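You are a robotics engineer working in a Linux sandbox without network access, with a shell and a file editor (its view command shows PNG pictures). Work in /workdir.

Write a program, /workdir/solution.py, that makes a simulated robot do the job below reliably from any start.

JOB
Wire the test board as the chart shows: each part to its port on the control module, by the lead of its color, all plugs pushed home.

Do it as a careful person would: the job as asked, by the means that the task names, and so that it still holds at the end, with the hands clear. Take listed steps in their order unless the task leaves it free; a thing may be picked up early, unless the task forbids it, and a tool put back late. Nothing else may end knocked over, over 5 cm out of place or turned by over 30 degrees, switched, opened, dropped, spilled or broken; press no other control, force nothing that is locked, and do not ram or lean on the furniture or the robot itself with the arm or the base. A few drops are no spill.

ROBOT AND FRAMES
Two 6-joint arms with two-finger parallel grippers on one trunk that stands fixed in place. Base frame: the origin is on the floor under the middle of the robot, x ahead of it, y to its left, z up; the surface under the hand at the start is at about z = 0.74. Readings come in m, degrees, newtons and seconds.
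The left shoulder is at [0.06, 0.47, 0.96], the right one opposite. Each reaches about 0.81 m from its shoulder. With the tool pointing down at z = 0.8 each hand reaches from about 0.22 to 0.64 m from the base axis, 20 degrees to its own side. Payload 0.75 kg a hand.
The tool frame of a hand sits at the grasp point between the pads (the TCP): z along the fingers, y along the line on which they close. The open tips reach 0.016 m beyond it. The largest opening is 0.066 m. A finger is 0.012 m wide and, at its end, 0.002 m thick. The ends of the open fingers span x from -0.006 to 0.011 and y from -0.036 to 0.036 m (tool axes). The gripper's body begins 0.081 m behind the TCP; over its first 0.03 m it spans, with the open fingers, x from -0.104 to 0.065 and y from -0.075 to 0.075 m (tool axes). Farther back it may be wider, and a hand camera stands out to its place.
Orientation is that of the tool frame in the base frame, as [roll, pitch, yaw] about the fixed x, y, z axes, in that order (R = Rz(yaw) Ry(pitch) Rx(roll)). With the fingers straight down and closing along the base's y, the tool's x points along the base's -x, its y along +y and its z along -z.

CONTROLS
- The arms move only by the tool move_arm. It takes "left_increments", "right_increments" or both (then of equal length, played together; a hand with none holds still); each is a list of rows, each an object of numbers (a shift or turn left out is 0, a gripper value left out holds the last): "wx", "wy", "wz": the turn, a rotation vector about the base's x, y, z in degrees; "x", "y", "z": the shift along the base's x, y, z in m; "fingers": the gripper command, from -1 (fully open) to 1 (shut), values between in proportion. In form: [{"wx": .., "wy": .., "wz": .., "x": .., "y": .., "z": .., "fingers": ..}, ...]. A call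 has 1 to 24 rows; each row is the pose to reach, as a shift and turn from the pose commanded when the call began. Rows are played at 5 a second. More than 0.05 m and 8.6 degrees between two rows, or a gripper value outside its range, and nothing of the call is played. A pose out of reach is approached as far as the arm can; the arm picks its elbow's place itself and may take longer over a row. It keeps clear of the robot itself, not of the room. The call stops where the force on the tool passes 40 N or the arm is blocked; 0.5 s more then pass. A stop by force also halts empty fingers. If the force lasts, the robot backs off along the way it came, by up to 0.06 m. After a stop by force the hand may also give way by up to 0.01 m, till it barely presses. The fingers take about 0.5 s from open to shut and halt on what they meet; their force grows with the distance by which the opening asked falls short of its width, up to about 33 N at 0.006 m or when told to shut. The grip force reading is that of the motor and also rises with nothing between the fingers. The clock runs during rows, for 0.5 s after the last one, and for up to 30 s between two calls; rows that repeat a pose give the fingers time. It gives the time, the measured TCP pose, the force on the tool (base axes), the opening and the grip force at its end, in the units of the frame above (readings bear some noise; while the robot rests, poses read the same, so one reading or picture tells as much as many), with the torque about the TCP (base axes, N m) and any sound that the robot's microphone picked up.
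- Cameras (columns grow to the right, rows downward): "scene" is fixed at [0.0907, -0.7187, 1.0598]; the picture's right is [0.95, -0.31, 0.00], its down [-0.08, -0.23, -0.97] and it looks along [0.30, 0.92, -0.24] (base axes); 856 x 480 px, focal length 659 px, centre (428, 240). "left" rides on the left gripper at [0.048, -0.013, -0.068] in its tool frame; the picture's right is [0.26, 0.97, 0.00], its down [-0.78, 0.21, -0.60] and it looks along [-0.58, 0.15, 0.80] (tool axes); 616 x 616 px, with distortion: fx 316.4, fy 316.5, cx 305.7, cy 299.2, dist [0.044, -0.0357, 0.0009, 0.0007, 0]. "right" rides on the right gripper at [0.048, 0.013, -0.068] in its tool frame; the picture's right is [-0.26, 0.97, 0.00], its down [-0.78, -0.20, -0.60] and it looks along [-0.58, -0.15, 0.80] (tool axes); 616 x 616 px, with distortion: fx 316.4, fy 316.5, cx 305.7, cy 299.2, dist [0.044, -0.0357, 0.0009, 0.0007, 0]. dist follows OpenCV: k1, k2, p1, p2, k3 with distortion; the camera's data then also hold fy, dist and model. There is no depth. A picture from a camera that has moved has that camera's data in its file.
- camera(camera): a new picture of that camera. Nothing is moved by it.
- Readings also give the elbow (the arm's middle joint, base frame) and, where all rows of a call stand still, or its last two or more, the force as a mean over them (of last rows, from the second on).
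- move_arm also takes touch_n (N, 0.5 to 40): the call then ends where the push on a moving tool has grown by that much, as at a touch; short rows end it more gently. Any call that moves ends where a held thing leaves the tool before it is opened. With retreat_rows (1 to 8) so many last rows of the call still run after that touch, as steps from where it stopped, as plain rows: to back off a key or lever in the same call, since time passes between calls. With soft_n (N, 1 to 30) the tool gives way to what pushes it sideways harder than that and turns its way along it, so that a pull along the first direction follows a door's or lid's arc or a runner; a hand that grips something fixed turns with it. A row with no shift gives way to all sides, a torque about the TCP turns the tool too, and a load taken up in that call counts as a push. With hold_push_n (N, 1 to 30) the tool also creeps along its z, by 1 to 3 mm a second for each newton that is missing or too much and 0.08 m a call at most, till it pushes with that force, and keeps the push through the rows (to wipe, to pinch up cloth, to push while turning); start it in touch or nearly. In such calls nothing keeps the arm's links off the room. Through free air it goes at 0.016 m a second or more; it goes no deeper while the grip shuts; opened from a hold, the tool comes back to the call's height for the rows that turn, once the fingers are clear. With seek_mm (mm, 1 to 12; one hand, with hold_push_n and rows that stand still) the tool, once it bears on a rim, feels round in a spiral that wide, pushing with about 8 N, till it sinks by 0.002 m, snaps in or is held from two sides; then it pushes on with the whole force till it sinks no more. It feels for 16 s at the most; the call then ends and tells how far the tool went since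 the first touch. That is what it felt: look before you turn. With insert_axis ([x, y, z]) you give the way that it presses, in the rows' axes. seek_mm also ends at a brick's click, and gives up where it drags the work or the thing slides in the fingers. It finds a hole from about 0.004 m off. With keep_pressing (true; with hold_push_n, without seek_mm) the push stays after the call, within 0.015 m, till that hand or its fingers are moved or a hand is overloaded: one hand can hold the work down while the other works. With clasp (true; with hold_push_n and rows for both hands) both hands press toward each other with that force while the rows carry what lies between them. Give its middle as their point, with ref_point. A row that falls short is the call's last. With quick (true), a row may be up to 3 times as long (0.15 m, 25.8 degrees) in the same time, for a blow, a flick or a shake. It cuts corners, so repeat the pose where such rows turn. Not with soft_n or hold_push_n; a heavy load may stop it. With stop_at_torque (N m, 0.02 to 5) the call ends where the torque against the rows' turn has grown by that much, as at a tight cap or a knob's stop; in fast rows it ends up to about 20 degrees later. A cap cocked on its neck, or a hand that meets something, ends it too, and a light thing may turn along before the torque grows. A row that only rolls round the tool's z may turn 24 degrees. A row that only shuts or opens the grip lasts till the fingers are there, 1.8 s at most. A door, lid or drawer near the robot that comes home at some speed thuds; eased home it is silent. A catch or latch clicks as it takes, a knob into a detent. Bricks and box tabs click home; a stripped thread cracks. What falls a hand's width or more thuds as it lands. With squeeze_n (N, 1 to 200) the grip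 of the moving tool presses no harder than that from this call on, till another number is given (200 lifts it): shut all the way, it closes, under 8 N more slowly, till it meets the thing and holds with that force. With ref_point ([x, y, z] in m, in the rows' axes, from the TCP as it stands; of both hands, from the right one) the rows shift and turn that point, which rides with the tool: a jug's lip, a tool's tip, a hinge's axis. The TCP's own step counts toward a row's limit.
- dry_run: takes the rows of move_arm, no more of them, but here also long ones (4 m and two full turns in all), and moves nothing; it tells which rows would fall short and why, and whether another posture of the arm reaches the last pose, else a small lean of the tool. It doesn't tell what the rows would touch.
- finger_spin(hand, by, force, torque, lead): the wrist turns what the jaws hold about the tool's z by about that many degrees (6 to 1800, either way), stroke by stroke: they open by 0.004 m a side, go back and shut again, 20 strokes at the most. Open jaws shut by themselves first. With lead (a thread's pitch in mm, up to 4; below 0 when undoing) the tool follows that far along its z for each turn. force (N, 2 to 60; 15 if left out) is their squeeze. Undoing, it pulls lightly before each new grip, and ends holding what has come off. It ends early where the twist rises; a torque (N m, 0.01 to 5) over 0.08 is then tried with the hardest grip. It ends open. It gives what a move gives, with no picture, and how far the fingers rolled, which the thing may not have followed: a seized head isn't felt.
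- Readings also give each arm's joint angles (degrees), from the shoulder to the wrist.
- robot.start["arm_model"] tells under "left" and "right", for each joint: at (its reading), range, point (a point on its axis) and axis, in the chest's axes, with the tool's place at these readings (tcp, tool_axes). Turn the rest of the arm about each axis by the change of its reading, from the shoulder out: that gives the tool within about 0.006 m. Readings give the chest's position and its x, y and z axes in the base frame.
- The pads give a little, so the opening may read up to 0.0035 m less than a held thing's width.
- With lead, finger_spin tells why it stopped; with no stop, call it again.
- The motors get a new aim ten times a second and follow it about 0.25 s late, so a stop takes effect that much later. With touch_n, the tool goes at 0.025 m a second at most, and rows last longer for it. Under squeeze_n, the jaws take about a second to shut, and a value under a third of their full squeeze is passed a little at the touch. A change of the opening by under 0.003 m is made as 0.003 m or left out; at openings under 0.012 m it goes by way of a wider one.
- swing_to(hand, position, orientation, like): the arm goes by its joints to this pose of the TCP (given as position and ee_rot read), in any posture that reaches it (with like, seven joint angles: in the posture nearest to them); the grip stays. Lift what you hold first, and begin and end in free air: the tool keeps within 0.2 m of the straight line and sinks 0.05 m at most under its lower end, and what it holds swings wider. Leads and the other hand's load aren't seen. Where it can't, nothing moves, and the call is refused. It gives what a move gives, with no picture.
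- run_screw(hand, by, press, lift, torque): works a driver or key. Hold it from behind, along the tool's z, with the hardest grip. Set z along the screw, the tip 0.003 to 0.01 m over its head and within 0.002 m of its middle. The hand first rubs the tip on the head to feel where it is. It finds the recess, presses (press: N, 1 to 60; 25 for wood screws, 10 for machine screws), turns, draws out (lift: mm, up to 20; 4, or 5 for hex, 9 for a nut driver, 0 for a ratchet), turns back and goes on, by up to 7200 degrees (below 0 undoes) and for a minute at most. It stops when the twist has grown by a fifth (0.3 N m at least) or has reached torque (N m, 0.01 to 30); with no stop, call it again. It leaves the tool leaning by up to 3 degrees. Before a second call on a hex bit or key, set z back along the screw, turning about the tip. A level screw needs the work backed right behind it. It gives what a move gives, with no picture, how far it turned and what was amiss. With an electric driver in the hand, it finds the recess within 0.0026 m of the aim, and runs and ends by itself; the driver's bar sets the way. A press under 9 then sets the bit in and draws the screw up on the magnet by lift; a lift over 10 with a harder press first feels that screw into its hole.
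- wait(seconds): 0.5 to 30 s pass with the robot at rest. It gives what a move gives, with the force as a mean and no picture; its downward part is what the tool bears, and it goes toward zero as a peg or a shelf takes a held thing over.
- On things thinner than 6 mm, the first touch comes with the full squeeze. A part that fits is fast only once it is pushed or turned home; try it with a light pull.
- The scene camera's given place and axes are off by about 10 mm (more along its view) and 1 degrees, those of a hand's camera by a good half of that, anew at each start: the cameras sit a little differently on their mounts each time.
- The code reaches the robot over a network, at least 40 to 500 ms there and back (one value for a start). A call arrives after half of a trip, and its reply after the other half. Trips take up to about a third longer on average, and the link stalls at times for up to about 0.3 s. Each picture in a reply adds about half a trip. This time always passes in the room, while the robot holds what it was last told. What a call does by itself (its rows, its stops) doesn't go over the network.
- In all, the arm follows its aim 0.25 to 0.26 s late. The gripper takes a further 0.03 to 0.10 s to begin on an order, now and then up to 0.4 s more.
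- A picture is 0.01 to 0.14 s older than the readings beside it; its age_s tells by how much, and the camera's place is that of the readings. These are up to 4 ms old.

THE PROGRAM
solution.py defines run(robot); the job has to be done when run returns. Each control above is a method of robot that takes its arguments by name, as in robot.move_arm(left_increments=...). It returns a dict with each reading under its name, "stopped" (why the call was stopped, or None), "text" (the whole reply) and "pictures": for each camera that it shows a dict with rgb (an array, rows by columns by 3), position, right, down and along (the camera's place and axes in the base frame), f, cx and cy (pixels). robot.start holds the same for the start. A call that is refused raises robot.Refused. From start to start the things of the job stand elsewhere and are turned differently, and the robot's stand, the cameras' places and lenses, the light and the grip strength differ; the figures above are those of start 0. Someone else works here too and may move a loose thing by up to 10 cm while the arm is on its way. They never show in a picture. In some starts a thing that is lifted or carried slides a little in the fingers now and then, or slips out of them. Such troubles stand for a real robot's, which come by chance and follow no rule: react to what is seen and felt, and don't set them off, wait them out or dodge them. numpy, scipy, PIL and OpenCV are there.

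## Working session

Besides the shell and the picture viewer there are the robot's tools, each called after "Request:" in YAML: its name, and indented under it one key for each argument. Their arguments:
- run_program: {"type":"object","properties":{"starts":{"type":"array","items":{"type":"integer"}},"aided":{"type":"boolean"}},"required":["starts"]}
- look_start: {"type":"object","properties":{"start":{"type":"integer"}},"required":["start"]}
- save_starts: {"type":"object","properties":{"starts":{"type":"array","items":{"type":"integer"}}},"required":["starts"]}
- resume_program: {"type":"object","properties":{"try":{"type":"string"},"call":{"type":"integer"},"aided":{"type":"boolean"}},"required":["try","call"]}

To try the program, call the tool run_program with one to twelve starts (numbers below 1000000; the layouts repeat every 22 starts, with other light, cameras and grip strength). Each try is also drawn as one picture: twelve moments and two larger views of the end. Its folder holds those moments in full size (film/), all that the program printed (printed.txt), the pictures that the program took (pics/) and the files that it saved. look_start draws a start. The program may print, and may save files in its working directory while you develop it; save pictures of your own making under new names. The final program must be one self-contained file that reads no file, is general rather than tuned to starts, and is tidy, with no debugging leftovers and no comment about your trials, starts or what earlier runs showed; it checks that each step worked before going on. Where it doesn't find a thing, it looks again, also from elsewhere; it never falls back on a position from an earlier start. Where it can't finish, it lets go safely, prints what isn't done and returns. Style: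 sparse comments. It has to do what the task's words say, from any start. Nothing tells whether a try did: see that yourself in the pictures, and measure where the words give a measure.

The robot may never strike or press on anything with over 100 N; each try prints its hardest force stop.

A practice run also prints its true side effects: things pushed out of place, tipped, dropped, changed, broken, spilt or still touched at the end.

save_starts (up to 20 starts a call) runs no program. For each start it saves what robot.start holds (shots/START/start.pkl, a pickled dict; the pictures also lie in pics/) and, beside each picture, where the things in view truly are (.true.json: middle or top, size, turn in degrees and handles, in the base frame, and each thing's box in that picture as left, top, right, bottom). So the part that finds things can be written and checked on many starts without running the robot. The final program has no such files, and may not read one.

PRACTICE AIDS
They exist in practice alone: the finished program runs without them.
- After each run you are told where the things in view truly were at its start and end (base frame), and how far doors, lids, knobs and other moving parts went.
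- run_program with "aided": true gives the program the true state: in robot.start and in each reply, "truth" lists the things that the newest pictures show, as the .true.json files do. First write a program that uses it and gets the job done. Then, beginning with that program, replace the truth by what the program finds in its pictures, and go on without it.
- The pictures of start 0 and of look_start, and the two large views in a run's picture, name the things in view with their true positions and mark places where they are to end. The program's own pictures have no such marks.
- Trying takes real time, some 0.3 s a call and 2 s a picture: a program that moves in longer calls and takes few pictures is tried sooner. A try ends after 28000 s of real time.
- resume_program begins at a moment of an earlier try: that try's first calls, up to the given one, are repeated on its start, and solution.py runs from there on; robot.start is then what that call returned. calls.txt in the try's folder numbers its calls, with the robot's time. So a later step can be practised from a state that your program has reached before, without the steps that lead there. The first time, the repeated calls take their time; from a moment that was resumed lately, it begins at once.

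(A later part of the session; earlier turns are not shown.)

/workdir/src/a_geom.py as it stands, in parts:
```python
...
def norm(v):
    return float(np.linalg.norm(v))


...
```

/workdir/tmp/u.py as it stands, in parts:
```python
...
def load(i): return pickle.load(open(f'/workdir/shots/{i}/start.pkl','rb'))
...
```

```bash
cd /workdir && cat tmp/tr.py tmp/mv.py; python3 tmp/tr.py 028_start94 200 372
```

```text
import sys,re,glob
# usage: tr.py run from_call to_call
f=glob.glob(f'/workdir/runs/{sys.argv[1]}/trace.txt')[0]; a,b=int(sys.argv[2]),int(sys.argv[3]); n=0; pic=''
for l in open(f):
    l=l.rstrip(); m=re.match(r'\s+\[call (\d+)( pic (\d+) (\w))?',l)
    if m: n=int(m[1])
    if m and m[2]: pic=f'{n}/p{m[3]}{m[4]}'; continue
    if a<=n<=b:
        l=re.sub(r'array\(|\)\)$|\s+(?=[,\]])','',l); l=re.sub(r'\s+',' ',l); l=l.replace('the force on the tool passed its limit','LIMIT').replace(' tool went since the first touch',' went').replace('; the commanded pose','|')
        l=re.sub(r'\(the readings.*','',l); l=re.sub(r'\|[^|]*(measured|lies|is now).*','',l) if 'call' in l else l
        if l.endswith('[]'): continue
        print(pic,l[:170]); pic=''
import sys,pickle,cv2,numpy as np,glob
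# usage: mv.py cols scale run:idx,idx ...   (hand pictures from several runs)
cols=int(sys.argv[1]); sc=float(sys.argv[2]); ims=[]
for a in sys.argv[3:]:
    run,idx=a.split(':'); L=pickle.load(open(f'/workdir/runs/{run}/log.pkl','rb')); P=[e['pic'] for n,k,e in L if n=='camera']
    for i in map(int,idx.split(',')):
        im=cv2.imdecode(P[i]['png'],1)[...,::-1].copy(); im=np.clip(im[:400]*1.25,0,255).astype(np.uint8)
        im=cv2.resize(im,None,fx=sc,fy=sc,interpolation=cv2.INTER_AREA); cv2.putText(im,f'{run[9:]}/{i}',(5,20),0,.6,(0,0,255),2); ims.append(im)
ims+= [np.zeros_like(ims[0])]*(-len(ims)%cols)
cv2.imwrite('/workdir/tmp/v.png',np.vstack([np.hstack(ims[i:i+cols]) for i in range(0,len(ims),cols)]))
197/p51r  [call 203] heard: snap
  press 22 [10.8 1.1 -0.5] [ 0.1 -0.8 0.3] [-12.6, 5.5, -8.9] 52.1
  press 18 [11.6 0.9 -0.5] [-0. -0.7 0.3] [-17.5, 0.7, 1.7] 52.2
 SEATED white sensor 400
  checkpoint 207
210/p52l  look left [420. 134.] -10
  sees {'white': ['(379 143 742 | r-0 p0 h95)']}
  take white (379 143 742 | r-0 p0 h95) left 20 for port 4
212/p53l  refit 0.89 True (382 140 741 | r-0 p0 h95) [ 2.9 -2.3 -0.3]
  place (76.25, 5, (11.5, 0.03, 4)) (159.75, 20)
  tug white (379 143 742 | r-0 p0 h95) left [397. 53. 733.] yaw -78 tilt 12 opening 0.016 [80. 0. 0.]
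215/p54l  cable 3.9 4.0
  miss [0.2 0.1 0.6] [-3.6, 6.0, 3.1]
  grip 0.0023
  pulled 0.0023
  checkpoint 221
223/p55l  look left [459. 143.] -10
  sees {'white': ['(387 112 744 | r-0 p7 h143)']}
225/p56l  look left [387. 112.] -10
  sees {'white': ['(387 113 742 | r1 p-0 h143)']}
  take white (387 113 742 | r1 p-0 h143) left -15 for port 4
228/p57l  refit 0.86 True (391 111 743 | r1 p1 h143) [ 4.6 -1.5 0.5]
  place (92.5, -15, (21.5, 0.03, 0)) (161.75, -15)
230/p58l  refit 0.91 True (391 111 743 | r1 p4 h143) [-0.1 -0.4 -1.]
  miss [1. 2.1 0.] [-3.4, 4.7, 3.1]
  grip 0.0168
234/p59l  in hand 0.8 [(61, 81), (21, 21)] [-0.1 2.8 0.4 1.8 0.3 -2.8]
  draped 16
  pad [-23.4 -0.1 2.1] ease -17.4
  spot (417 99 741 | r0 p0 h36) 0
  retilt -12 40 -28 0
  miss [ 0.2 -1.1 1.7] [6.9, -6.6, -2.8]
240/p60l  refit 0.66 False (417 98 745 | r-6 p17 h35) [-0.3 -1.6 -0.1]
  checkpoint 242
244/p61l  look left [411. 104.] -10
  sees {'white': ['(396 73 742 | r91 p-0 h-72)']}
  take white (396 73 742 | r91 p-0 h-72) left 15 for port 4
246/p62l  refit 0.76 True (400 74 747 | r89 p-21 h-71) [3.9 2.2 9.6]
  place (29.75, 15, (None, 0.03, 4)) (49.0, 15)
248/p63l  refit 0.85 True (400 73 747 | r90 p-20 h-70) [ 0.5 -1.3 0.3]
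  miss [1.1 0.3 0.8] [-2.6, 4.0, 1.9]
  grip 0.015
  spot (373 54 741 | r0 p0 h79) -24.8
  roll 2 -1 bend -180 -23.4 anchored True
  miss [ 0.1 -0.5 1.1] [-0.9, 1.0, 8.9]
  checkpoint 258
260/p64l  look left [371. 54.] -10
  sees {'white': ['(369 51 751 | r50 p-7 h-36)']}
  take white (369 51 751 | r50 p-7 h-36) left 15 for port 4
262/p65l  refit 0.85 True (371 53 749 | r53 p-14 h-36) [ 1.5 1.8 -0.5]
  place (0.0, 15, (None, 0.03, 0)) (0.0, 15)
264/p66l  refit 0.7 True (374 50 748 | r51 p-11 h-37) [ 3.2 -3.2 -1.6]
  miss [-1. -2. 1.6] [-2.8, 4.5, 3.1]
  grip 0.0152
  spot (328 38 741 | r0 p0 h55) -14.7
  roll 2 1 bend -153 -14.7 anchored True
  miss [0.5 0.1 2.] [-4.9, 2.9, 2.8]
  checkpoint 273
276/p67l  look left [327. 37.] -10
  sees {}
278/p68l  look left [293. 33.] -10
  sees {'white': ['(290 3 741 | r90 p-1 h-20)']}
  take white (290 3 741 | r90 p-1 h-20) left 15 for port 4
280/p69l  refit 0.62 False (302 2 741 | r88 p0 h-16) [12.2 0.6 -0.6]
 FAILED white port 4 the plug was not where it had been seen
  checkpoint 282
284/p70l  look left [290. 3.] -10
  sees {'white': ['(290 4 742 | r91 p-0 h-16)']}
  take white (290 4 742 | r91 p-0 h-16) right 15 for port 4
287/p71r  refit 0.63 True (293 -3 747 | r-6 p-20 h-15) [ 2.4 -6.5 9.5]
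  place (4.25, 15, (21.5, 0.03, 0)) (10.25, 15)
289/p72r  refit 0.59 False (298 -5 747 | r-3 p-12 h-16) [ 6. -2.6 -1.7]
  miss [-0.5 2.7 0.8] [-2.4, -6.3, 3.0]
  grip 0.015
  spot (405 -186 741 | r0 p0 h135) -23.2
  roll 2 1 bend -152 -23.2 anchored True
  miss [0.9 1.8 0.9] [-3.8, -5.0, 9.6]
  checkpoint 299
302/p73r  look right [ 410. -190.] -10
  sees {}
304/p74r  look right [ 435. -126.] -10
  sees {}
306/p75r  look right [ 375. -127.] -10
  sees {}
308/p76r  look right [ 295. -167.] -10
  sees {}
311/p77l  look left [293. 33.] -10
  sees {}
313/p78l  look left [433. 94.] -10
  sees {}
315/p79l  look left [291. 233.] -10
  sees {}
317/p80l  look left [371. 273.] -10
  sees {}
319/p81l  look left [431. 314.] -10
  sees {}
321/p82l  look left [320. 413.] -10
  sees {}
323/p83l  look left [429. 454.] -10
  sees {}
326/p84r  look right [ 338. -214.] -10
  loose end (272 -219 738 | r0 p0 h-176)
  take white (272 -219 738 | r0 p0 h-176) None {} for port 4
  tug white (272 -219 738 | r0 p0 h-176) right [ 328. -230. 733.] yaw -82 tilt 0 opening 0.016 [75.2 27.4 0.]
328/p85r  cable 3.9 0.0
  miss [2.1 0.1 2.5] [0.4, 0.0, 10.8]
  miss [2.2 0.3 2.4] [-6.0, -5.9, 12.9]
  grip 0.0028
  pulled 0.0025
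  checkpoint 335
337/p86r  look right [ 347. -191.] -10
  sees {'white': ['(340 -241 742 | r90 p0 h115)']}
  take white (340 -241 742 | r90 p0 h115) right 15 for port 4
339/p87r  refit 0.78 True (341 -238 748 | r93 p-22 h113) [ 1.7 2.2 10.7]
  place (5.25, 15, (21.5, 0.03, 4)) (35.75, 15)
341/p88r  refit 0.64 True (345 -238 744 | r90 p-0 h105) [ 5.2 1. -9.2]
  miss [ 1. -1.1 1.4] [0.3, -1.3, -3.4]
  grip 0.015
  spot (361 -202 741 | r0 p0 h-84) -18.4
  roll 2 1 bend -171 -18.4 anchored True
  miss [ 0.2 -1.2 0.2] [1.9, -0.7, 2.9]
  checkpoint 351
353/p89r  look right [ 360. -198.] -10
  sees {'white': ['(354 -206 742 | r89 p-0 h-1)']}
  take white (354 -206 742 | r89 p-0 h-1) right 15 for port 4
355/p90r  refit 0.67 True (357 -210 749 | r86 p-22 h0) [ 2.3 -3.9 12.]
  place (15.0, 15, (None, 0.03, 4)) (35.25, 15)
357/p91r  refit 0.56 False (358 -214 751 | r-6 p34 h-5) [ -0.8 -4.6 -11.4]
  miss [ 0.8 3.4 -0.5] [-2.8, -2.6, 3.6]
  miss [-1.1 0.2 0.6] [2.2, 3.6, -4.7]
  grip 0.0
 FAILED white port 4 the fingers did not close on the right thing
  checkpoint 363
365/p92r  look right [ 354. -206.] -10
  sees {'white': ['(368 -197 750 | r-35 p-5 h5)']}
  take white (368 -197 750 | r-35 p-5 h5) right 40 for port 4
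367/p93r  refit 0.54 False (369 -203 753 | r0 p-35 h6) [-1.4 -5.7 9.5]
 FAILED white port 4 the plug was not where it had been seen
  checkpoint 369
372/p94l  look left [397. 355.] -10
  sees {'red': ['(402 358 741 | r-0 p-2 h82)']}
  take red (402 358 741 | r-0 p-2 h82) left 20 for heater
```

```bash
cd /workdir && python3 tmp/mv.py 4 0.7 028_start94:52,53,54,55,56,57,58,59,60,61,62,63,64,65,68,69
```

```text
(no output)
```

View /workdir/tmp/v.png

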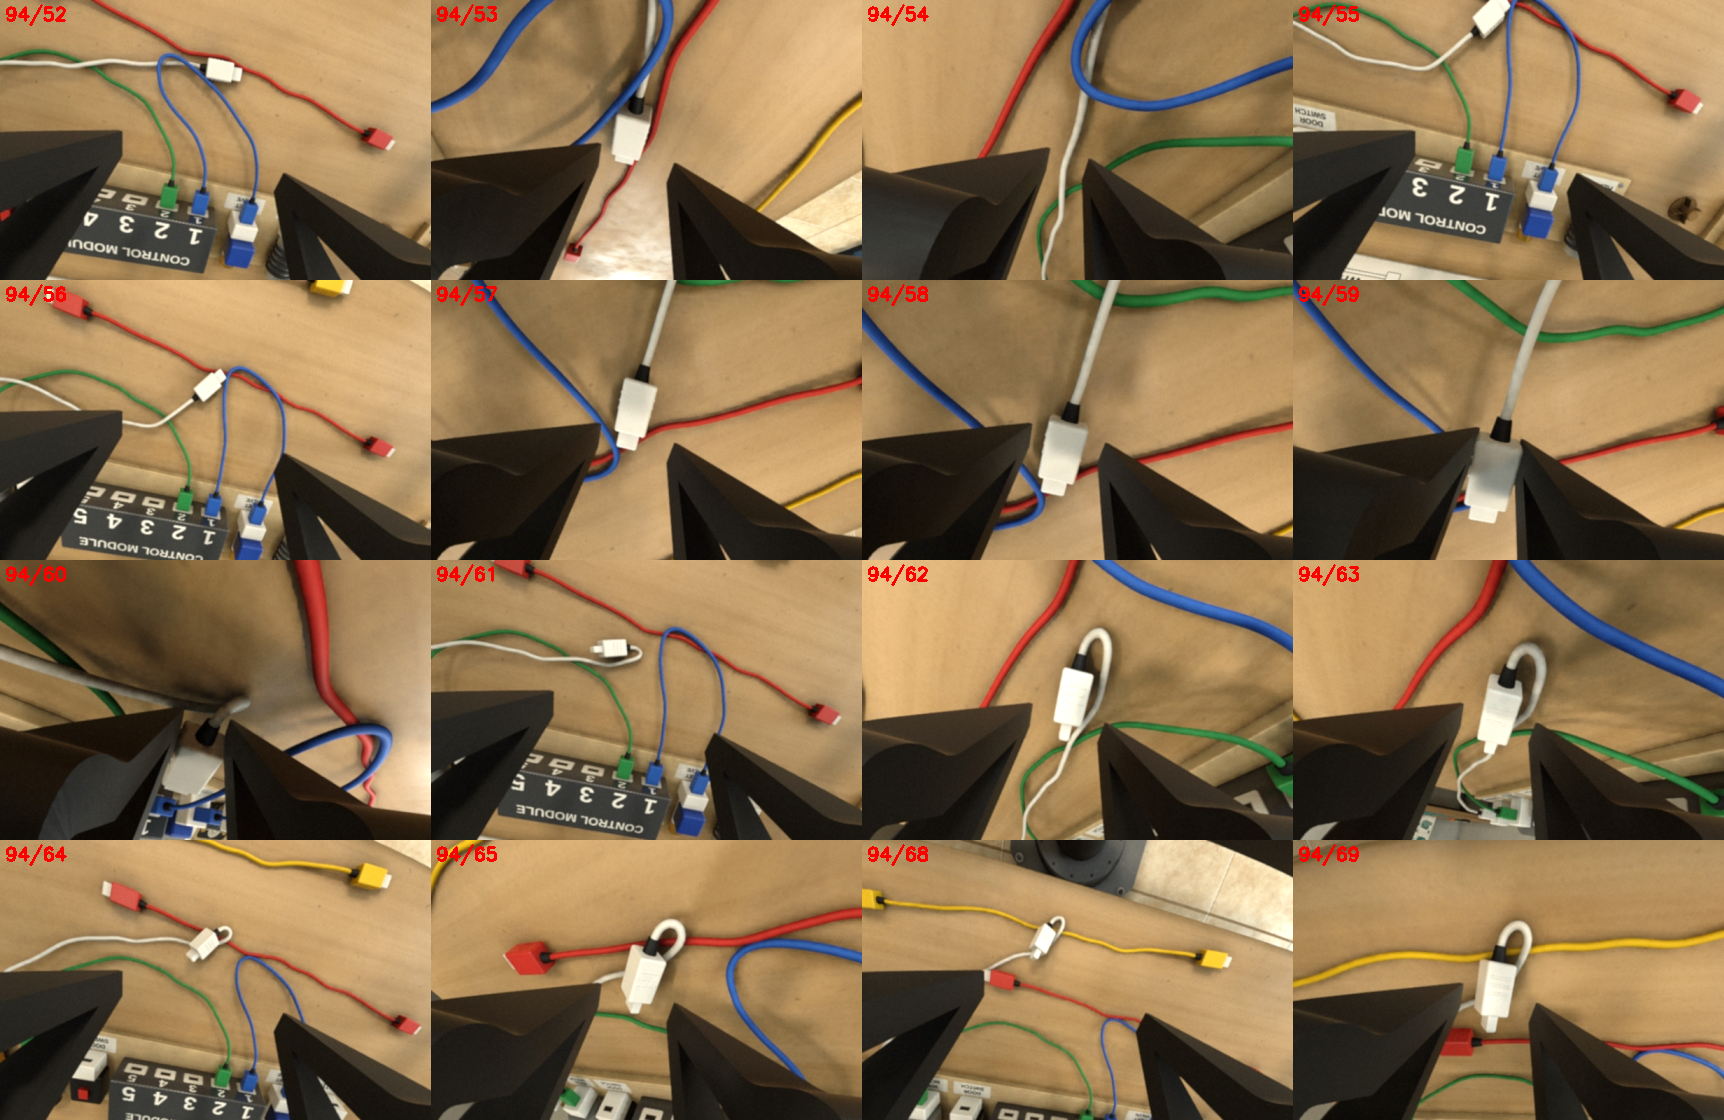

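```bash
cd /workdir; cat src/d_plugs.py | sed -n 150,281p; python3 - <<'E'
import json,glob,numpy as np
f=sorted(glob.glob('shots/6/pics/*scene.true.json'))[0]
d=json.load(open(f))
for t in (d if isinstance(d,list) else d.get('things',d)): print(str(t)[:260])
E
```

```text
            u = view.pixels(apply(T, edges[:, :3] + slips[:, None]))
            score = edge_score(slope, edges, u, project_edges(view, edges, T)[1], 4)
            best.append((score.max(), T @ pose(p=slips[score.argmax()])))
        fits += [fit_from(T) for _, T in sorted(best, key=lambda b: -b[0])[:3]]
        if max(fit.share for fit in fits) > 0.78:
            break
    fit = max(fits, key=lambda fit: fit.share * min(fit.count, 50))
    ray = apply(fit.T, MIDDLE)
    fit.T = pose(p=SEEMS_NEARER.get(colour, 0) * MM * ray / norm(ray)) @ fit.T
    return fit


def seated_plug(view, colour, socket):
    """Fit of a plug that sticks in a socket (camera frame); None if there is none."""
    def model(T):
        edges = plug_edges(T)
        return edges[edges[:, 12] != WHITE]

    images = plug_images(view, colour)
    fits = [Fit(view, images, model, socket @ shift(-out * MM),
                [1 * DEG, 2 * DEG, 1.5 * DEG, 3 * MM, 0.5 * MM, 0.5 * MM], (4, 3, 2, 2), 1.2)
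            for out in (0, 3, 6)]
    fit = max(fits, key=merit)
    return fit if fit.share > 0.5 and fit.count > 30 else None


class Map:
    """The bench from above, a pixel to the millimetre."""

    LOW, SIZE = np.array([0.10, -0.45]), (560, 1120)

    @classmethod
    def of(cls, view, image, z):
        X = np.dstack([*(np.indices(cls.SIZE) * MM + cls.LOW[:, None, None]), np.full(cls.SIZE, z)])
        X = apply(inv(view.T), X[::4, ::4])
        u = np.where(X[..., 2:] > 0.02, view.pixels(X), -999).astype(np.float32)
        u = cv2.warpAffine(u, np.float32([[4, 0, 0], [0, 4, 0]]), cls.SIZE[::-1], borderMode=cv2.BORDER_REPLICATE)
        return cv2.remap(image, u, None, cv2.INTER_LINEAR)

    @classmethod
    def place(cls, cell):
        return cls.LOW + np.asarray(cell) * MM

    @classmethod
    def cell(cls, place):
        return np.clip(np.round((np.asarray(place)[..., :2] - cls.LOW) / MM).astype(int), 0, np.array(cls.SIZE) - 1)


def coloured(view, colour):
    return (cv2.GaussianBlur(colourfulness(view.rgb, colour), (0, 0), 0.8) > 0.42) & (view.blocked == 0)


def find_plugs(view, colour, table, mask):
    """Fits of the plugs that lie on the table, given the pixels of their colour."""
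    plan = Map.of(view, mask.astype(np.uint8) * 255, table + 0.011) > 127
    cores = cv2.erode(plan.astype(np.uint8), disc(5))
    count, _, stats, centres = cv2.connectedComponentsWithStats(cores)
    blobs = [i for i in range(1, count) if 12 < stats[i, cv2.CC_STAT_AREA] < 1500]
    if not blobs:
        return []
    images = plug_images(view, colour)
    slope = slopes(view, images)
    fits = [plug_near(view, images, slope, np.r_[Map.place(centres[i][::-1]), table + 0.011], table,
                      np.arange(0, 360, 12) * DEG, 0.009) for i in blobs[:8]]
    return [fit for fit in fits if is_plug(fit)]


class Sighting:
    """A loose plug in one picture, with the masks of the leads around it and, last, of their plugs."""

    def __init__(self, view, T, masks, colour):
        self.view, self.T, self.plug = view, T, view.T @ T
        self.middle = apply(self.plug, MIDDLE)
        nose = view.hull(apply(T, corners(NOSE) * MM), 4) > 0
        whole = view.hull(apply(T, np.r_[corners(BODY), corners([[-48, -5, -5], [-28, 5, 5]])] * MM), 4) > 0
        self.own = masks[colour] & (view.hull(apply(T, corners(BODY) * MM), 3) == 0)
        self.others = [cv2.dilate(np.uint8(mask & ~(nose & (each == "white")) & ~(whole & (each == colour))), disc(1))
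                       for each, mask in masks.items()]
        thick = disc(int(0.006 * view.focal[0] / T[2, 3]) + 1)
        self.others.append(np.max([cv2.morphologyEx(mask, cv2.MORPH_OPEN, thick) for mask in self.others], 0))

    def shows(self, X):
        """For points in the room: which leads show in their place, and which points can't be seen."""
        u = self.view.pixels(apply(inv(self.view.T), X))
        hidden = ~self.view.sees(u) | behind(inv(self.T)[:3, 3], apply(inv(self.plug), X), [BODY * MM], 0)
        return np.array([nearest(mask, u) > 0 for mask in self.others]), hidden

    def cable(self, table):
        """Rows of length from the boot, x, y and angle, for places on the plug's cable that are in sight."""
        plan = cv2.GaussianBlur(Map.of(self.view, np.float32(self.own), table + 0.005), (0, 0), 1)
        thin = np.uint8(plan > 0.4)
        thin = (thin > 0) & (cv2.dilate(cv2.erode(thin, disc(6)), disc(10)) == 0)
        boot = self.view.on_level([self.view.pixels(apply(self.T, [BOOT_END * MM, 0, 0]))], table + 0.005)[0]
        toll, lengths = np.where(thin, 1, 3.5).astype(np.float32), np.full(Map.SIZE, 1e4, np.float32)
        lengths[tuple(Map.cell(boot))] = 0
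        for _ in range(220):
            lengths = np.min([lengths, cv2.erode(lengths, disc(1)) + toll, cv2.erode(lengths, None) + 1.41 * toll], 0)
        cells, lengths, rows = np.argwhere(thin), lengths[thin], []
        for length in range(15, 220, 5):
            ring = np.abs(lengths - length) < 1.5
            if ring.any():
                apart = np.linalg.norm(cells - cells[ring][plan[thin][ring].argmax()], axis=1)
                spread = np.cov(np.c_[cells, lengths][apart < 9].T, bias=True)
                (across, along), ways = np.linalg.eigh(spread[:2, :2])
                way = ways[:, 1] * np.copysign(1, ways[:, 1] @ spread[2, :2])
                if along > max(9, 3 * across):
                    rows.append((length * MM, *Map.place(cells[apart < 4].mean(0)), np.arctan2(way[1], way[0])))
        return rows

    def bend(self, table):
        """The angle from the way that the cable comes to the way that the plug points."""
        rows = [row for row in self.cable(table) if 0.05 < row[0] < 0.16]
        if not rows:
            return 0.0
        x, y = apply(self.plug, [BOOT_END * MM, 0, 0])[:2] - rows[-1][1:3]
        return wrap(heading(self.plug) - np.arctan2(y, x))


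def crowding(sightings, plug, X):
    """How much of other leads may lie at these points (plug's frame), going by all the pictures of the plug.

    Beside the plug the pictures tell little of a lead's height, and most lie low.
    """
    middle = sightings[-1].middle
    shown, possible = False, True
    for each in sightings:
        same_height = each.view.on_level([each.view.pixels(apply(each.T, MIDDLE))], middle[2])[0]
        leads, hidden = each.shows(apply(plug, X) + same_height - middle)
        shown, possible = shown | (leads & ~hidden), possible & (leads | hidden)
    weights = np.select([np.abs(X[:, 1]) < 0.006, X[:, 2] < -0.001], [3, 1.5], 0.25)
    met = shown & possible
    return float(weights @ met.any(0) + 1.5 * np.sum(met[-1] & (X[:, 2] < 0.008)))
{'name': 'yellow lead', 'centre': [0.286, 0.003, 0.743], 'corners': [[0.272, 0.184, 0.748], [0.3, -0.177, 0.748], [0.3, -0.177, 0.748], [0.272, 0.184, 0.748]], 'top_z': 0.748, 'box': [304, 280, 369, 411]}
{'name': 'yellow plug', 'centre': [0.27, 0.208, 0.748], 'size': [0.018, 0.016, 0.038], 'yaw': 4.0, 'tilt': 90, 'foot_top_z': [0.74, 0.756], 'box': [296, 267, 310, 284]}
{'name': 'yellow plug', 'centre': [0.302, -0.202, 0.748], 'size': [0.018, 0.016, 0.038], 'yaw': -176.0, 'tilt': 90, 'foot_top_z': [0.74, 0.756], 'box': [361, 409, 385, 441]}
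{'name': 'red lead', 'centre': [0.382, 0.154, 0.743], 'corners': [[0.356, -0.025, 0.748], [0.356, -0.025, 0.748], [0.408, 0.333, 0.748], [0.408, 0.333, 0.748]], 'top_z': 0.748, 'box': [369, 240, 387, 335]}
{'name': 'red plug', 'centre': [0.412, 0.358, 0.748], 'size': [0.018, 0.016, 0.038], 'yaw': -8.0, 'tilt': 90, 'foot_top_z': [0.74, 0.756], 'box': [364, 230, 375, 243]}
{'name': 'red plug', 'centre': [0.353, -0.05, 0.748], 'size': [0.018, 0.016, 0.038], 'yaw': 172.0, 'tilt': 90, 'foot_top_z': [0.74, 0.756], 'box': [380, 335, 396, 357]}
{'name': 'white lead', 'centre': [0.387, 0.03, 0.743], 'corners': [[0.375, -0.15, 0.748], [0.375, -0.15, 0.748], [0.405, 0.211, 0.748], [0.405, 0.211, 0.748]], 'top_z': 0.748, 'box': [382, 265, 428, 386]}
{'name': 'white plug', 'centre': [0.408, 0.235, 0.748], 'size': [0.018, 0.016, 0.038], 'yaw': -8.0, 'tilt': 90, 'foot_top_z': [0.74, 0.756], 'box': [376, 254, 388, 269]}
{'name': 'white plug', 'centre': [0.373, -0.175, 0.748], 'size': [0.018, 0.016, 0.038], 'yaw': 177.0, 'tilt': 90, 'foot_top_z': [0.74, 0.756], 'box': [421, 385, 442, 414]}
{'name': 'blue lead', 'centre': [0.427, 0.06, 0.743], 'corners': [[0.427, 0.241, 0.748], [0.427, -0.121, 0.748], [0.427, -0.121, 0.748], [0.427, 0.241, 0.748]], 'top_z': 0.748, 'box': [391, 257, 461, 367]}
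{'name': 'blue plug', 'centre': [0.427, 0.266, 0.748], 'size': [0.018, 0.016, 0.038], 'yaw': 0.0, 'tilt': 90, 'foot_top_z': [0.74, 0.756], 'box': [382, 246, 396, 261]}
{'name': 'blue plug', 'centre': [0.427, -0.146, 0.748], 'size': [0.018, 0.016, 0.038], 'yaw': -180.0, 'tilt': 90, 'foot_top_z': [0.74, 0.756], 'box': [456, 365, 479, 391]}
{'name': 'green lead', 'centre': [0.474, 0.019, 0.743], 'corners': [[0.472, 0.2, 0.748], [0.475, -0.162, 0.748], [0.475, -0.162, 0.748], [0.472, 0.2, 0.748]], 'top_z': 0.748, 'box': [422, 264, 511, 379]}
{'name': 'green plug', 'centre': [0.472, 0.225, 0.748], 'size': [0.018, 0.016, 0.038], 'yaw': 0.0, 'tilt': 90, 'foot_top_z': [0.74, 0.756], 'box': [413, 252, 427, 267]}
{'name': 'green plug', 'centre': [0.475, -0.187, 0.748], 'size': [0.018, 0.016, 0.038], 'yaw': -180.0, 'tilt': 90, 'foot_top_z': [0.74, 0.756], 'box': [507, 378, 532, 405]}
{'name': 'thumb nut', 'centre': [0.56, 0.541, 0.864], 'size': [0.026, 0.026, 0.016], 'yaw': -90.0, 'tilt': 0, 'foot_top_z': [0.856, 0.871], 'box': [413, 147, 425, 156]}
```

```bash
cd /workdir && python3 tmp/tr.py 028_start94 525 1146 | grep -E "take|roll|spot|grip|tug|FAILED" | cut -c1-130 | head -120
```

```text
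  take white (369 -208 743 | r0 p-0 h-13) right -20 for port 4
  tug white (369 -208 743 | r0 p-0 h-13) right [ 340. -176. 734.] yaw -73 tilt 0 opening 0.016 [37.6 13.7 0.]
  grip 0.0
  grip 0.0005
  grip 0.0016
  take white (379 -198 755 | r9 p-29 h7) right -20 for port 4
  grip 0.015
  spot (284 -143 742 | r0 p0 h-85) -20.7
  roll 2 1 bend 103 -20.7 anchored True
  take white (294 -202 746 | r120 p-1 h-41) right -10 for port 4
  grip 0.0152
  spot (300 -203 742 | r0 p0 h-105) -26.3
  roll 2 1 bend 93 -26.3 anchored True
  take white (293 -207 747 | r-38 p-1 h-26) right -20 for port 4
  grip 0.0219
 FAILED white port 4 the fingers did not close on the right thing
  take white (293 -206 749 | r26 p-3 h-25) right 0 for port 4
  grip 0.0152
  spot (284 -128 742 | r0 p0 h-73) -22.8
  roll 2 1 bend 107 -22.8 anchored True
  take white (304 -148 748 | r103 p-30 h15) right -15 for port 4
  grip 0.015
  spot (314 -143 742 | r0 p0 h-100) -15.1
  roll 2 1 bend 149 -15.1 anchored True
  take white (314 -167 742 | r-13 p-2 h-34) right 0 for port 4
  grip 0.0168
  spot (329 -53 742 | r0 p0 h-55) -2.4
  take white (319 -50 742 | r0 p-0 h-74) left 30 for port 4
  grip 0.0025
 FAILED white port 4 the fingers did not close on the right thing
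  take white (305 -75 745 | r111 p-1 h-73) right 5 for port 4
  tug white (305 -75 745 | r111 p-1 h-73) right [330. -54. 734.] yaw 27 tilt 0 opening 0.016 [ 6.9 39.4 0.]
  grip 0.0009
  grip 0.0023
  take white (303 -43 743 | r1 p-1 h-82) left 40 for port 4
  tug white (303 -43 743 | r1 p-1 h-82) right [328. -27. 734.] yaw 5 tilt 0 opening 0.016 [ 6.9 -39.4 0.]
  grip 0.0012
  grip 0.0021
  take white (305 -85 744 | r1 p-0 h-66) left 20 for port 4
  grip 0.015
  spot (388 67 742 | r0 p0 h-162) -36.7
 FAILED white port 4 there was no room to roll the plug over
  spot (314 -83 742 | r0 p0 h-66) 0
  take white (311 -91 741 | r87 p-1 h-49) right 5 for port 4
  grip 0.015
  spot (419 -173 742 | r0 p0 h141) -31.4
  roll 2 1 bend 108 -31.4 anchored True
  take white (425 -176 749 | r63 p4 h168) right 5 for port 4
  grip 0.015
  spot (329 -128 742 | r0 p0 h-38) -17.5
  roll 2 -1 bend 146 -17.5 anchored True
  take white (355 -196 741 | r-0 p-0 h63) right 0 for port 4
  grip 0.0168
  spot (329 7 742 | r0 p0 h84) -5
  take white (358 -7 751 | r-12 p40 h41) left 40 for port 4
 FAILED white port 4 the plug was not where it had been seen
  take white (358 -8 750 | r-12 p39 h41) left -10 for port 4
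  tug white (358 -8 750 | r-12 p39 h41) left [337. 5. 734.] yaw -40 tilt 12 opening 0.033 [-40. -69.3 0.]
  grip 0.0023
  take white (309 -113 742 | r86 p-0 h-34) right 5 for port 4
  grip 0.015
  spot (420 -203 742 | r0 p0 h168) -21.2
  roll 2 -1 bend 159 -21.2 anchored True
  take white (383 -199 750 | r-2 p16 h116) right 0 for port 4
  grip 0.0168
  spot (284 -23 742 | r0 p0 h111) -5
  take white (310 -22 748 | r19 p26 h56) right 25 for port 4
 FAILED white port 4 the plug was not where it had been seen
  take white (310 -21 749 | r20 p24 h56) right 35 for port 4
 FAILED white port 4 the plug was not where it had been seen
  take white (309 -21 753 | r18 p28 h55) right 20 for port 4
  tug white (309 -21 753 | r18 p28 h55) right [303. -63. 734.] yaw -41 tilt 0 opening 0.016 [20. 34.6 0.]
  grip 0.0021
  take white (352 10 749 | r22 p25 h38) right 30 for port 4
 FAILED white port 4 the plug was not where it had been seen
  take white (351 10 755 | r18 p28 h38) right 40 for port 4
 FAILED white port 4 the plug was not where it had been seen
  take white (351 10 755 | r-19 p28 h37) left -15 for port 4
  tug white (351 10 755 | r-19 p28 h37) right [343. -46. 734.] yaw -51 tilt 0 opening 0.016 [-40. -69.3 0.]
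  grip 0.0025
  take white (302 -56 754 | r14 p27 h44) right 5 for port 4
  grip 0.015
  spot (389 -113 742 | r0 p0 h161) -21.5
  roll 2 1 bend -92 -21.5 anchored True
  take white (381 -149 750 | r90 p5 h179) right -5 for port 4
 FAILED white port 4 the plug was not where it had been seen
  take white (379 -148 752 | r82 p18 h176) right 5 for port 4
 FAILED white port 4 the plug was not where it had been seen
  take white (380 -149 748 | r-2 p9 h-179) right -15 for port 4
  tug white (380 -149 748 | r-2 p9 h-179) right [ 431. -123. 734.] yaw -43 tilt 0 opening 0.016 [-30.6 -25.7 0.]
  grip 0.0021
  take white (356 -163 751 | r88 p9 h-165) right -15 for port 4
  grip 0.015
  spot (420 -203 742 | r0 p0 h-174) -21.4
  roll 2 -1 bend 3 -21.4 anchored True
  take white (332 -236 750 | r89 p18 h179) right 10 for port 4
 FAILED white port 4 the plug was not where it had been seen
  take white (330 -236 743 | r60 p-1 h-177) None {} for port 4
  tug white (330 -236 743 | r60 p-1 h-177) right [ 303. -213. 734.] yaw -75 tilt 0 opening 0.016 [ 6.9 39.4 0.]
  grip 0.0025
  take white (349 -199 747 | r0 p-22 h97) right -20 for port 4
  grip 0.0168
  spot (284 -24 742 | r0 p0 h117) -6.5
  take white (286 -34 757 | r20 p33 h80) left -15 for port 4
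 FAILED white port 4 the plug was not where it had been seen
  take white (286 -33 752 | r51 p-6 h81) left -20 for port 4
  grip 0.015
  spot (388 67 742 | r0 p0 h-137) -73.2
 FAILED white port 4 there was no room to roll the plug over
  spot (284 -39 742 | r0 p0 h76) 0
  take white (288 -64 748 | r90 p-22 h94) right -15 for port 4
  tug white (288 -64 748 | r90 p-22 h94) right [316. -54. 734.] yaw -1 tilt 0 opening 0.016 [ -6.9 -39.4 0.]
  grip 0.0023
  take white (288 -108 749 | r89 p-19 h123) right -15 for port 4
  grip 0.015
  spot (314 -129 742 | r0 p0 h-98) -3.0
  roll 2 1 bend -112 -3.0 anchored True
  take white (361 -143 742 | r0 p0 h3) right -20 for port 4
  grip 0.0168
  spot (299 -54 742 | r0 p0 h-37) -5
```

```bash
cd /workdir && python3 - <<'E'
import json,glob,numpy as np
for s in range(22):
    f=sorted(glob.glob(f'shots/{s}/pics/*scene.true.json'))[0]
    d=json.load(open(f)); d=d if isinstance(d,list) else d.get('things',d)
    out=[]
    for c in 'green blue white red yellow'.split():
        p=[np.array(t['centre']) for t in d if t['name']==c+' plug']
        out.append(round(np.linalg.norm(p[0]-p[1])*1000) if len(p)==2 else None)
    print(s,out)
E
grep -n "BOOT_END\|^MIDDLE\|^BODY\|^NOSE" src/c_models.py src/d_plugs.py | head; cat src/e_arm.py; cat tmp/fliptest.py
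```

```text
0 [412, 411, 407, 412, 412]
1 [412, 412, 406, 410, 411]
2 [412, 411, 410, 410, 411]
3 [411, 412, 411, 411, 412]
4 [412, 412, 413, 411, 412]
5 [406, 411, 412, 412, 412]
6 [412, 412, 411, 412, 411]
7 [412, 412, 401, 406, 412]
8 [412, 412, 411, 411, 412]
9 [413, 413, 412, 413, 412]
10 [412, 412, 408, 411, 405]
11 [412, 412, 412, 413, 412]
12 [412, 412, 412, 412, 413]
13 [412, 412, 412, 413, 408]
14 [412, 410, 406, 396, 413]
15 [411, 412, 411, 411, 408]
16 [412, 412, 411, 410, 413]
17 [412, 412, 412, 412, 412]
18 [412, 412, 412, 412, 412]
19 [412, 412, 412, 412, 412]
20 [412, 412, 412, 411, 412]
21 [412, 412, 410, 411, 403]
src/d_plugs.py:5:BODY = np.array([[-28.0, -9, -8], [0, 9, 8]])
src/d_plugs.py:6:NOSE = np.array([[0.0, -6.3, -3.15], [10, 6.3, 3.15]])
src/d_plugs.py:7:BOOT_END, BOOT_RADII, ROUNDING = -36.0, (4.1, 3.0), 1.2
src/d_plugs.py:8:MIDDLE = np.array([-14, 0, 0]) * MM
src/d_plugs.py:36:        rows += edge([BODY[0, 0], 0, 0] + BOOT_RADII[0] * s, [BOOT_END, 0, 0] + BOOT_RADII[1] * s, -s,
src/d_plugs.py:43:    tail = np.array([[BOOT_END - 12, -4.5, -4.5], [BODY[0, 0], 4.5, 4.5]])
src/d_plugs.py:242:        boot = self.view.on_level([self.view.pixels(apply(self.T, [BOOT_END * MM, 0, 0]))], table + 0.005)[0]
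src/d_plugs.py:264:        x, y = apply(self.plug, [BOOT_END * MM, 0, 0])[:2] - rows[-1][1:3]

# ---------------------------------------------------------------- one arm

DEAD_BAND = np.array([0.1, 0.85, 0.35, 0.15, 0.2, 0.15]) * DEG
DROOP = np.array([0, 2.3, 1.5, 3, 3, 0]) * DEG
STIFFNESS = np.array([78, 290, 250, 52, 120, 6])
LOWEST = np.array([-170, -95, 8, -130, 10, -172]) * DEG
HIGHEST = np.array([170, 70, 160, 130, 122, 172]) * DEG
FULL_OPENING = 0.066
ROW_KEYS = ("wx", "wy", "wz", "x", "y", "z")


class Failed(Exception):
    """A step did not work."""


def steps_between(A, B, shift_step, turn_step):
    g = gap(B, A)
    n = int(max(norm(g[3:]) / shift_step, norm(g[:3]) / turn_step)) + 1
    return [moved(A, g * (i + 1) / n) for i in range(n)]


class Arm:
    """Moves are given as true poses; `offsets` tells how far the joints are from their readings."""

    def __init__(self, robot, side):
        self.robot, self.side = robot, side
        self.offsets, self.slack, self.dead_band = np.zeros(6), np.zeros(6), DEAD_BAND
        self.pressing, self.snapped, self.popped = None, False, False
        self.take(robot.start)
        view = View(robot.start["pictures"][side])
        self.nominal = inv(view.T) @ forward(side, self.read)
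        self.mount, self.gains = self.nominal, np.ones(3)

    def take(self, reply):
        R = Rotation.from_euler("xyz", reply[self.side + "_ee_rot"], degrees=True).as_matrix()
        self.read = inverse(self.side, pose(R, reply[self.side + "_position"]))
        self.opening = reply[self.side + "_opening"]
        self.reply = reply

    @property
    def joints(self):
        return self.read + self.offsets

    @property
    def tool(self):
        return forward(self.side, self.joints)

    def margin(self, q):
        """Degrees that are left to the nearest end of a joint's useful range."""
        read = q - self.offsets
        return float(np.minimum(read - LOWEST, HIGHEST - read).min() / DEG)

    def aim(self, read, slack, force=(0, 0, 0)):
        """The command under which the soft joints rest at these readings and push with this force."""
        J = jacobian(self.side, read)
        return forward(self.side, read + self.dead_band * slack + DROOP * J[5] + J[3:].T @ force / STIFFNESS)

    def play(self, rows, opening=None, **options):
        rows = [dict(zip(ROW_KEYS, map(float, np.r_[row[:3] / DEG, row[3:]]))) for row in rows]
        if opening is not None:
            rows[0]["fingers"] = float(np.clip(1 - 2 * opening / FULL_OPENING, -1, 1))
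        try:
            self.take(self.robot.move_arm(**{self.side + "_increments": rows}, **options))
        except self.robot.Refused as why:
            self.pressing = None
            raise Failed(str(why)) from why
        self.snapped |= "snap" in self.reply["text"]
        self.popped |= "pop" in self.reply["text"]
        last_row_short = f"{len(rows)} (row" in self.reply["text"]
        return self.reply["stopped"] or last_row_short

    def follow(self, path, opening=None, rest=1, forces=None, **options):
        """Go through these joint angles, each joint led by its dead band. Tells whether it was stopped."""
        aims = [self.aim(self.read, self.slack) if self.pressing is None else self.pressing]
        slacks, before = [self.slack], self.joints
        for q, force in zip(path, np.zeros((len(path), 3)) if forces is None else forces):
            slack = np.where(np.abs(q - before) > 0.03 * DEG, np.sign(q - before), slacks[-1])
            more = steps_between(aims[-1], self.aim(q - self.offsets, slack, force), 0.048, 8.3 * DEG)
            aims, slacks, before = aims + more, slacks + [slack] * len(more), q
        aims, slacks = aims + aims[-1:] * rest, slacks + slacks[-1:] * rest
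        self.pressing = None if forces is None else aims[-1]
        for first in range(0, len(aims) - 1, 24):
            rows = [gap(T, aims[first]) for T in aims[first + 1:first + 25]]
            self.slack = slacks[first + len(rows)]
            if self.play(rows, opening, **options):
                self.pressing = None
                return True
        return False

    def press(self, poses, forces):
        """Go through these poses in touch with something, pushing on it with these forces."""
        return self.follow([inverse(self.side, T) for T in poses], forces=forces)

    def reach(self, target):
        """Go slowly to a pose at which the hand may touch something. Tells by how much it is missed."""
        for _ in range(2):
            poses = steps_between(self.tool, target, 0.008, 6 * DEG)
            self.pressing = None
            self.press(poses, np.zeros((len(poses), 3)))
            miss = gap(self.tool, target)[3:]
            note("   miss", miss / MM, self.reply[self.side + "_ft_force"])  #D
            if norm(miss) < 0.003 or miss[2] > 0.003:
                break
        return miss

    def relax(self):
        if self.pressing is not None:
            rest = steps_between(self.pressing, self.aim(self.read, np.zeros(6)), 0.025, 3 * DEG)[:20]
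            self.play([gap(T, self.pressing) for T in rest + rest[-1:]])
            self.pressing, self.slack = None, np.zeros(6)

    def feel_dead_band(self):
        short = []
        for way in (1, -1) * 4:
            q = self.joints + way * np.array([1, -1, 1.5, 1.5, -1.5, 1.5]) * DEG
            self.follow([q])
            short.append(self.slack * (q - self.joints))
        self.dead_band = np.clip(self.dead_band + np.median(short[1:], 0) / 2, 0.4 * DEAD_BAND, 1.5 * DEAD_BAND)
        note("dead band", self.side, (self.dead_band / DEG).round(2).tolist(), (np.array(short[1:]) / DEG / 2).std(0).round(2).tolist())  #D

    def line(self, A, B, step=0.03):
        return [inverse(self.side, T) for T in steps_between(A, B, step, 6 * DEG)]

    def sweep(self, a, b, step=0.04):
        """Evenly spaced joint angles from a to b."""
        fine = [a + (b - a) * s for s in np.linspace(0, 1, 13)]
        gaps = [gap(forward(self.side, q), forward(self.side, p)) for p, q in zip(fine, fine[1:])]
        n = int(12 * max(max(norm(g[3:]) / step, norm(g[:3]) / (7.5 * DEG)) for g in gaps)) + 1
        return [a + (b - a) * (i + 1) / n for i in range(n)]

    def slide(self, target, step=0.03, **options):
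        return self.follow(self.line(self.tool, target, step), **options)

    def glide(self, poses, step, **options):
        return self.follow([q for A, B in zip([self.tool] + poses, poses) for q in self.line(A, B, step)], **options)

    def travel(self, target, height, opening=None, step=0.035):
        """Rise to a height, cross over and come down on the target."""
        start, end = (shift(z=max(0, height - T[2, 3])) @ T for T in (self.tool, target))
        crossing = self.line(start, end, step)
        jumps = np.abs(np.diff([inverse(self.side, start)] + crossing, axis=0))
        if jumps.max() > 25 * DEG or min(map(self.margin, crossing)) < min(0, self.margin(crossing[-1])):
            crossing = []
            for q in self.sweep(inverse(self.side, start), inverse(self.side, end), step):
                T = forward(self.side, q)
                crossing.append(inverse(self.side, shift(z=height - T[2, 3]) @ T) if T[2, 3] < height - MM else q)
        rise = self.line(self.tool, start, step) if start[2, 3] > self.tool[2, 3] + MM else []
        descent = self.line(end, target, 0.6 * step) if end[2, 3] > target[2, 3] + MM else []
        return self.follow(rise + crossing + descent, opening)

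    def grip(self, opening):
        return self.play([np.zeros(6)] * 4, opening)

    def look(self):
        view = View(self.robot.camera(camera=self.side)["pictures"][self.side], self.gains)
        self.read = inverse(self.side, view.T @ self.nominal)
        view.T = self.tool @ inv(self.mount)
        for body in finger_bodies(self.opening):
            view.blocked |= view.hull(apply(self.mount, body), 4)
        return view

_bring=Errand.bring
_count=[0]
def bring(self,sighting):
    self.flips=getattr(self,'flips',0)
    side=self.arm.opening<PLUG_WIDTHS[0]
    if side or self.flips<1:
        if not side: self.flips+=1
        _count[0]+=1; VARIANT[0]=(_count[0]+int(self.survey.state[13]*1e4))%3 if not side or _count[0]%2 else (VARIANT[0]+1)%3
        self.roll_over(sighting.bend(self.survey.table)); return False
    return _bring(self,sighting)
Errand.bring=bring
def work(bench):
    order = sorted(WIRING, key=lambda colour: -np.mean([place[0] for place in bench.last_seen[colour]] or [0]))
    errands = {name: Errand(bench, colour, name) for colour in order for name in WIRING[colour]}
    for colour in order[:3]:
        wire(bench, [errands[name] for name in WIRING[colour]])
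```

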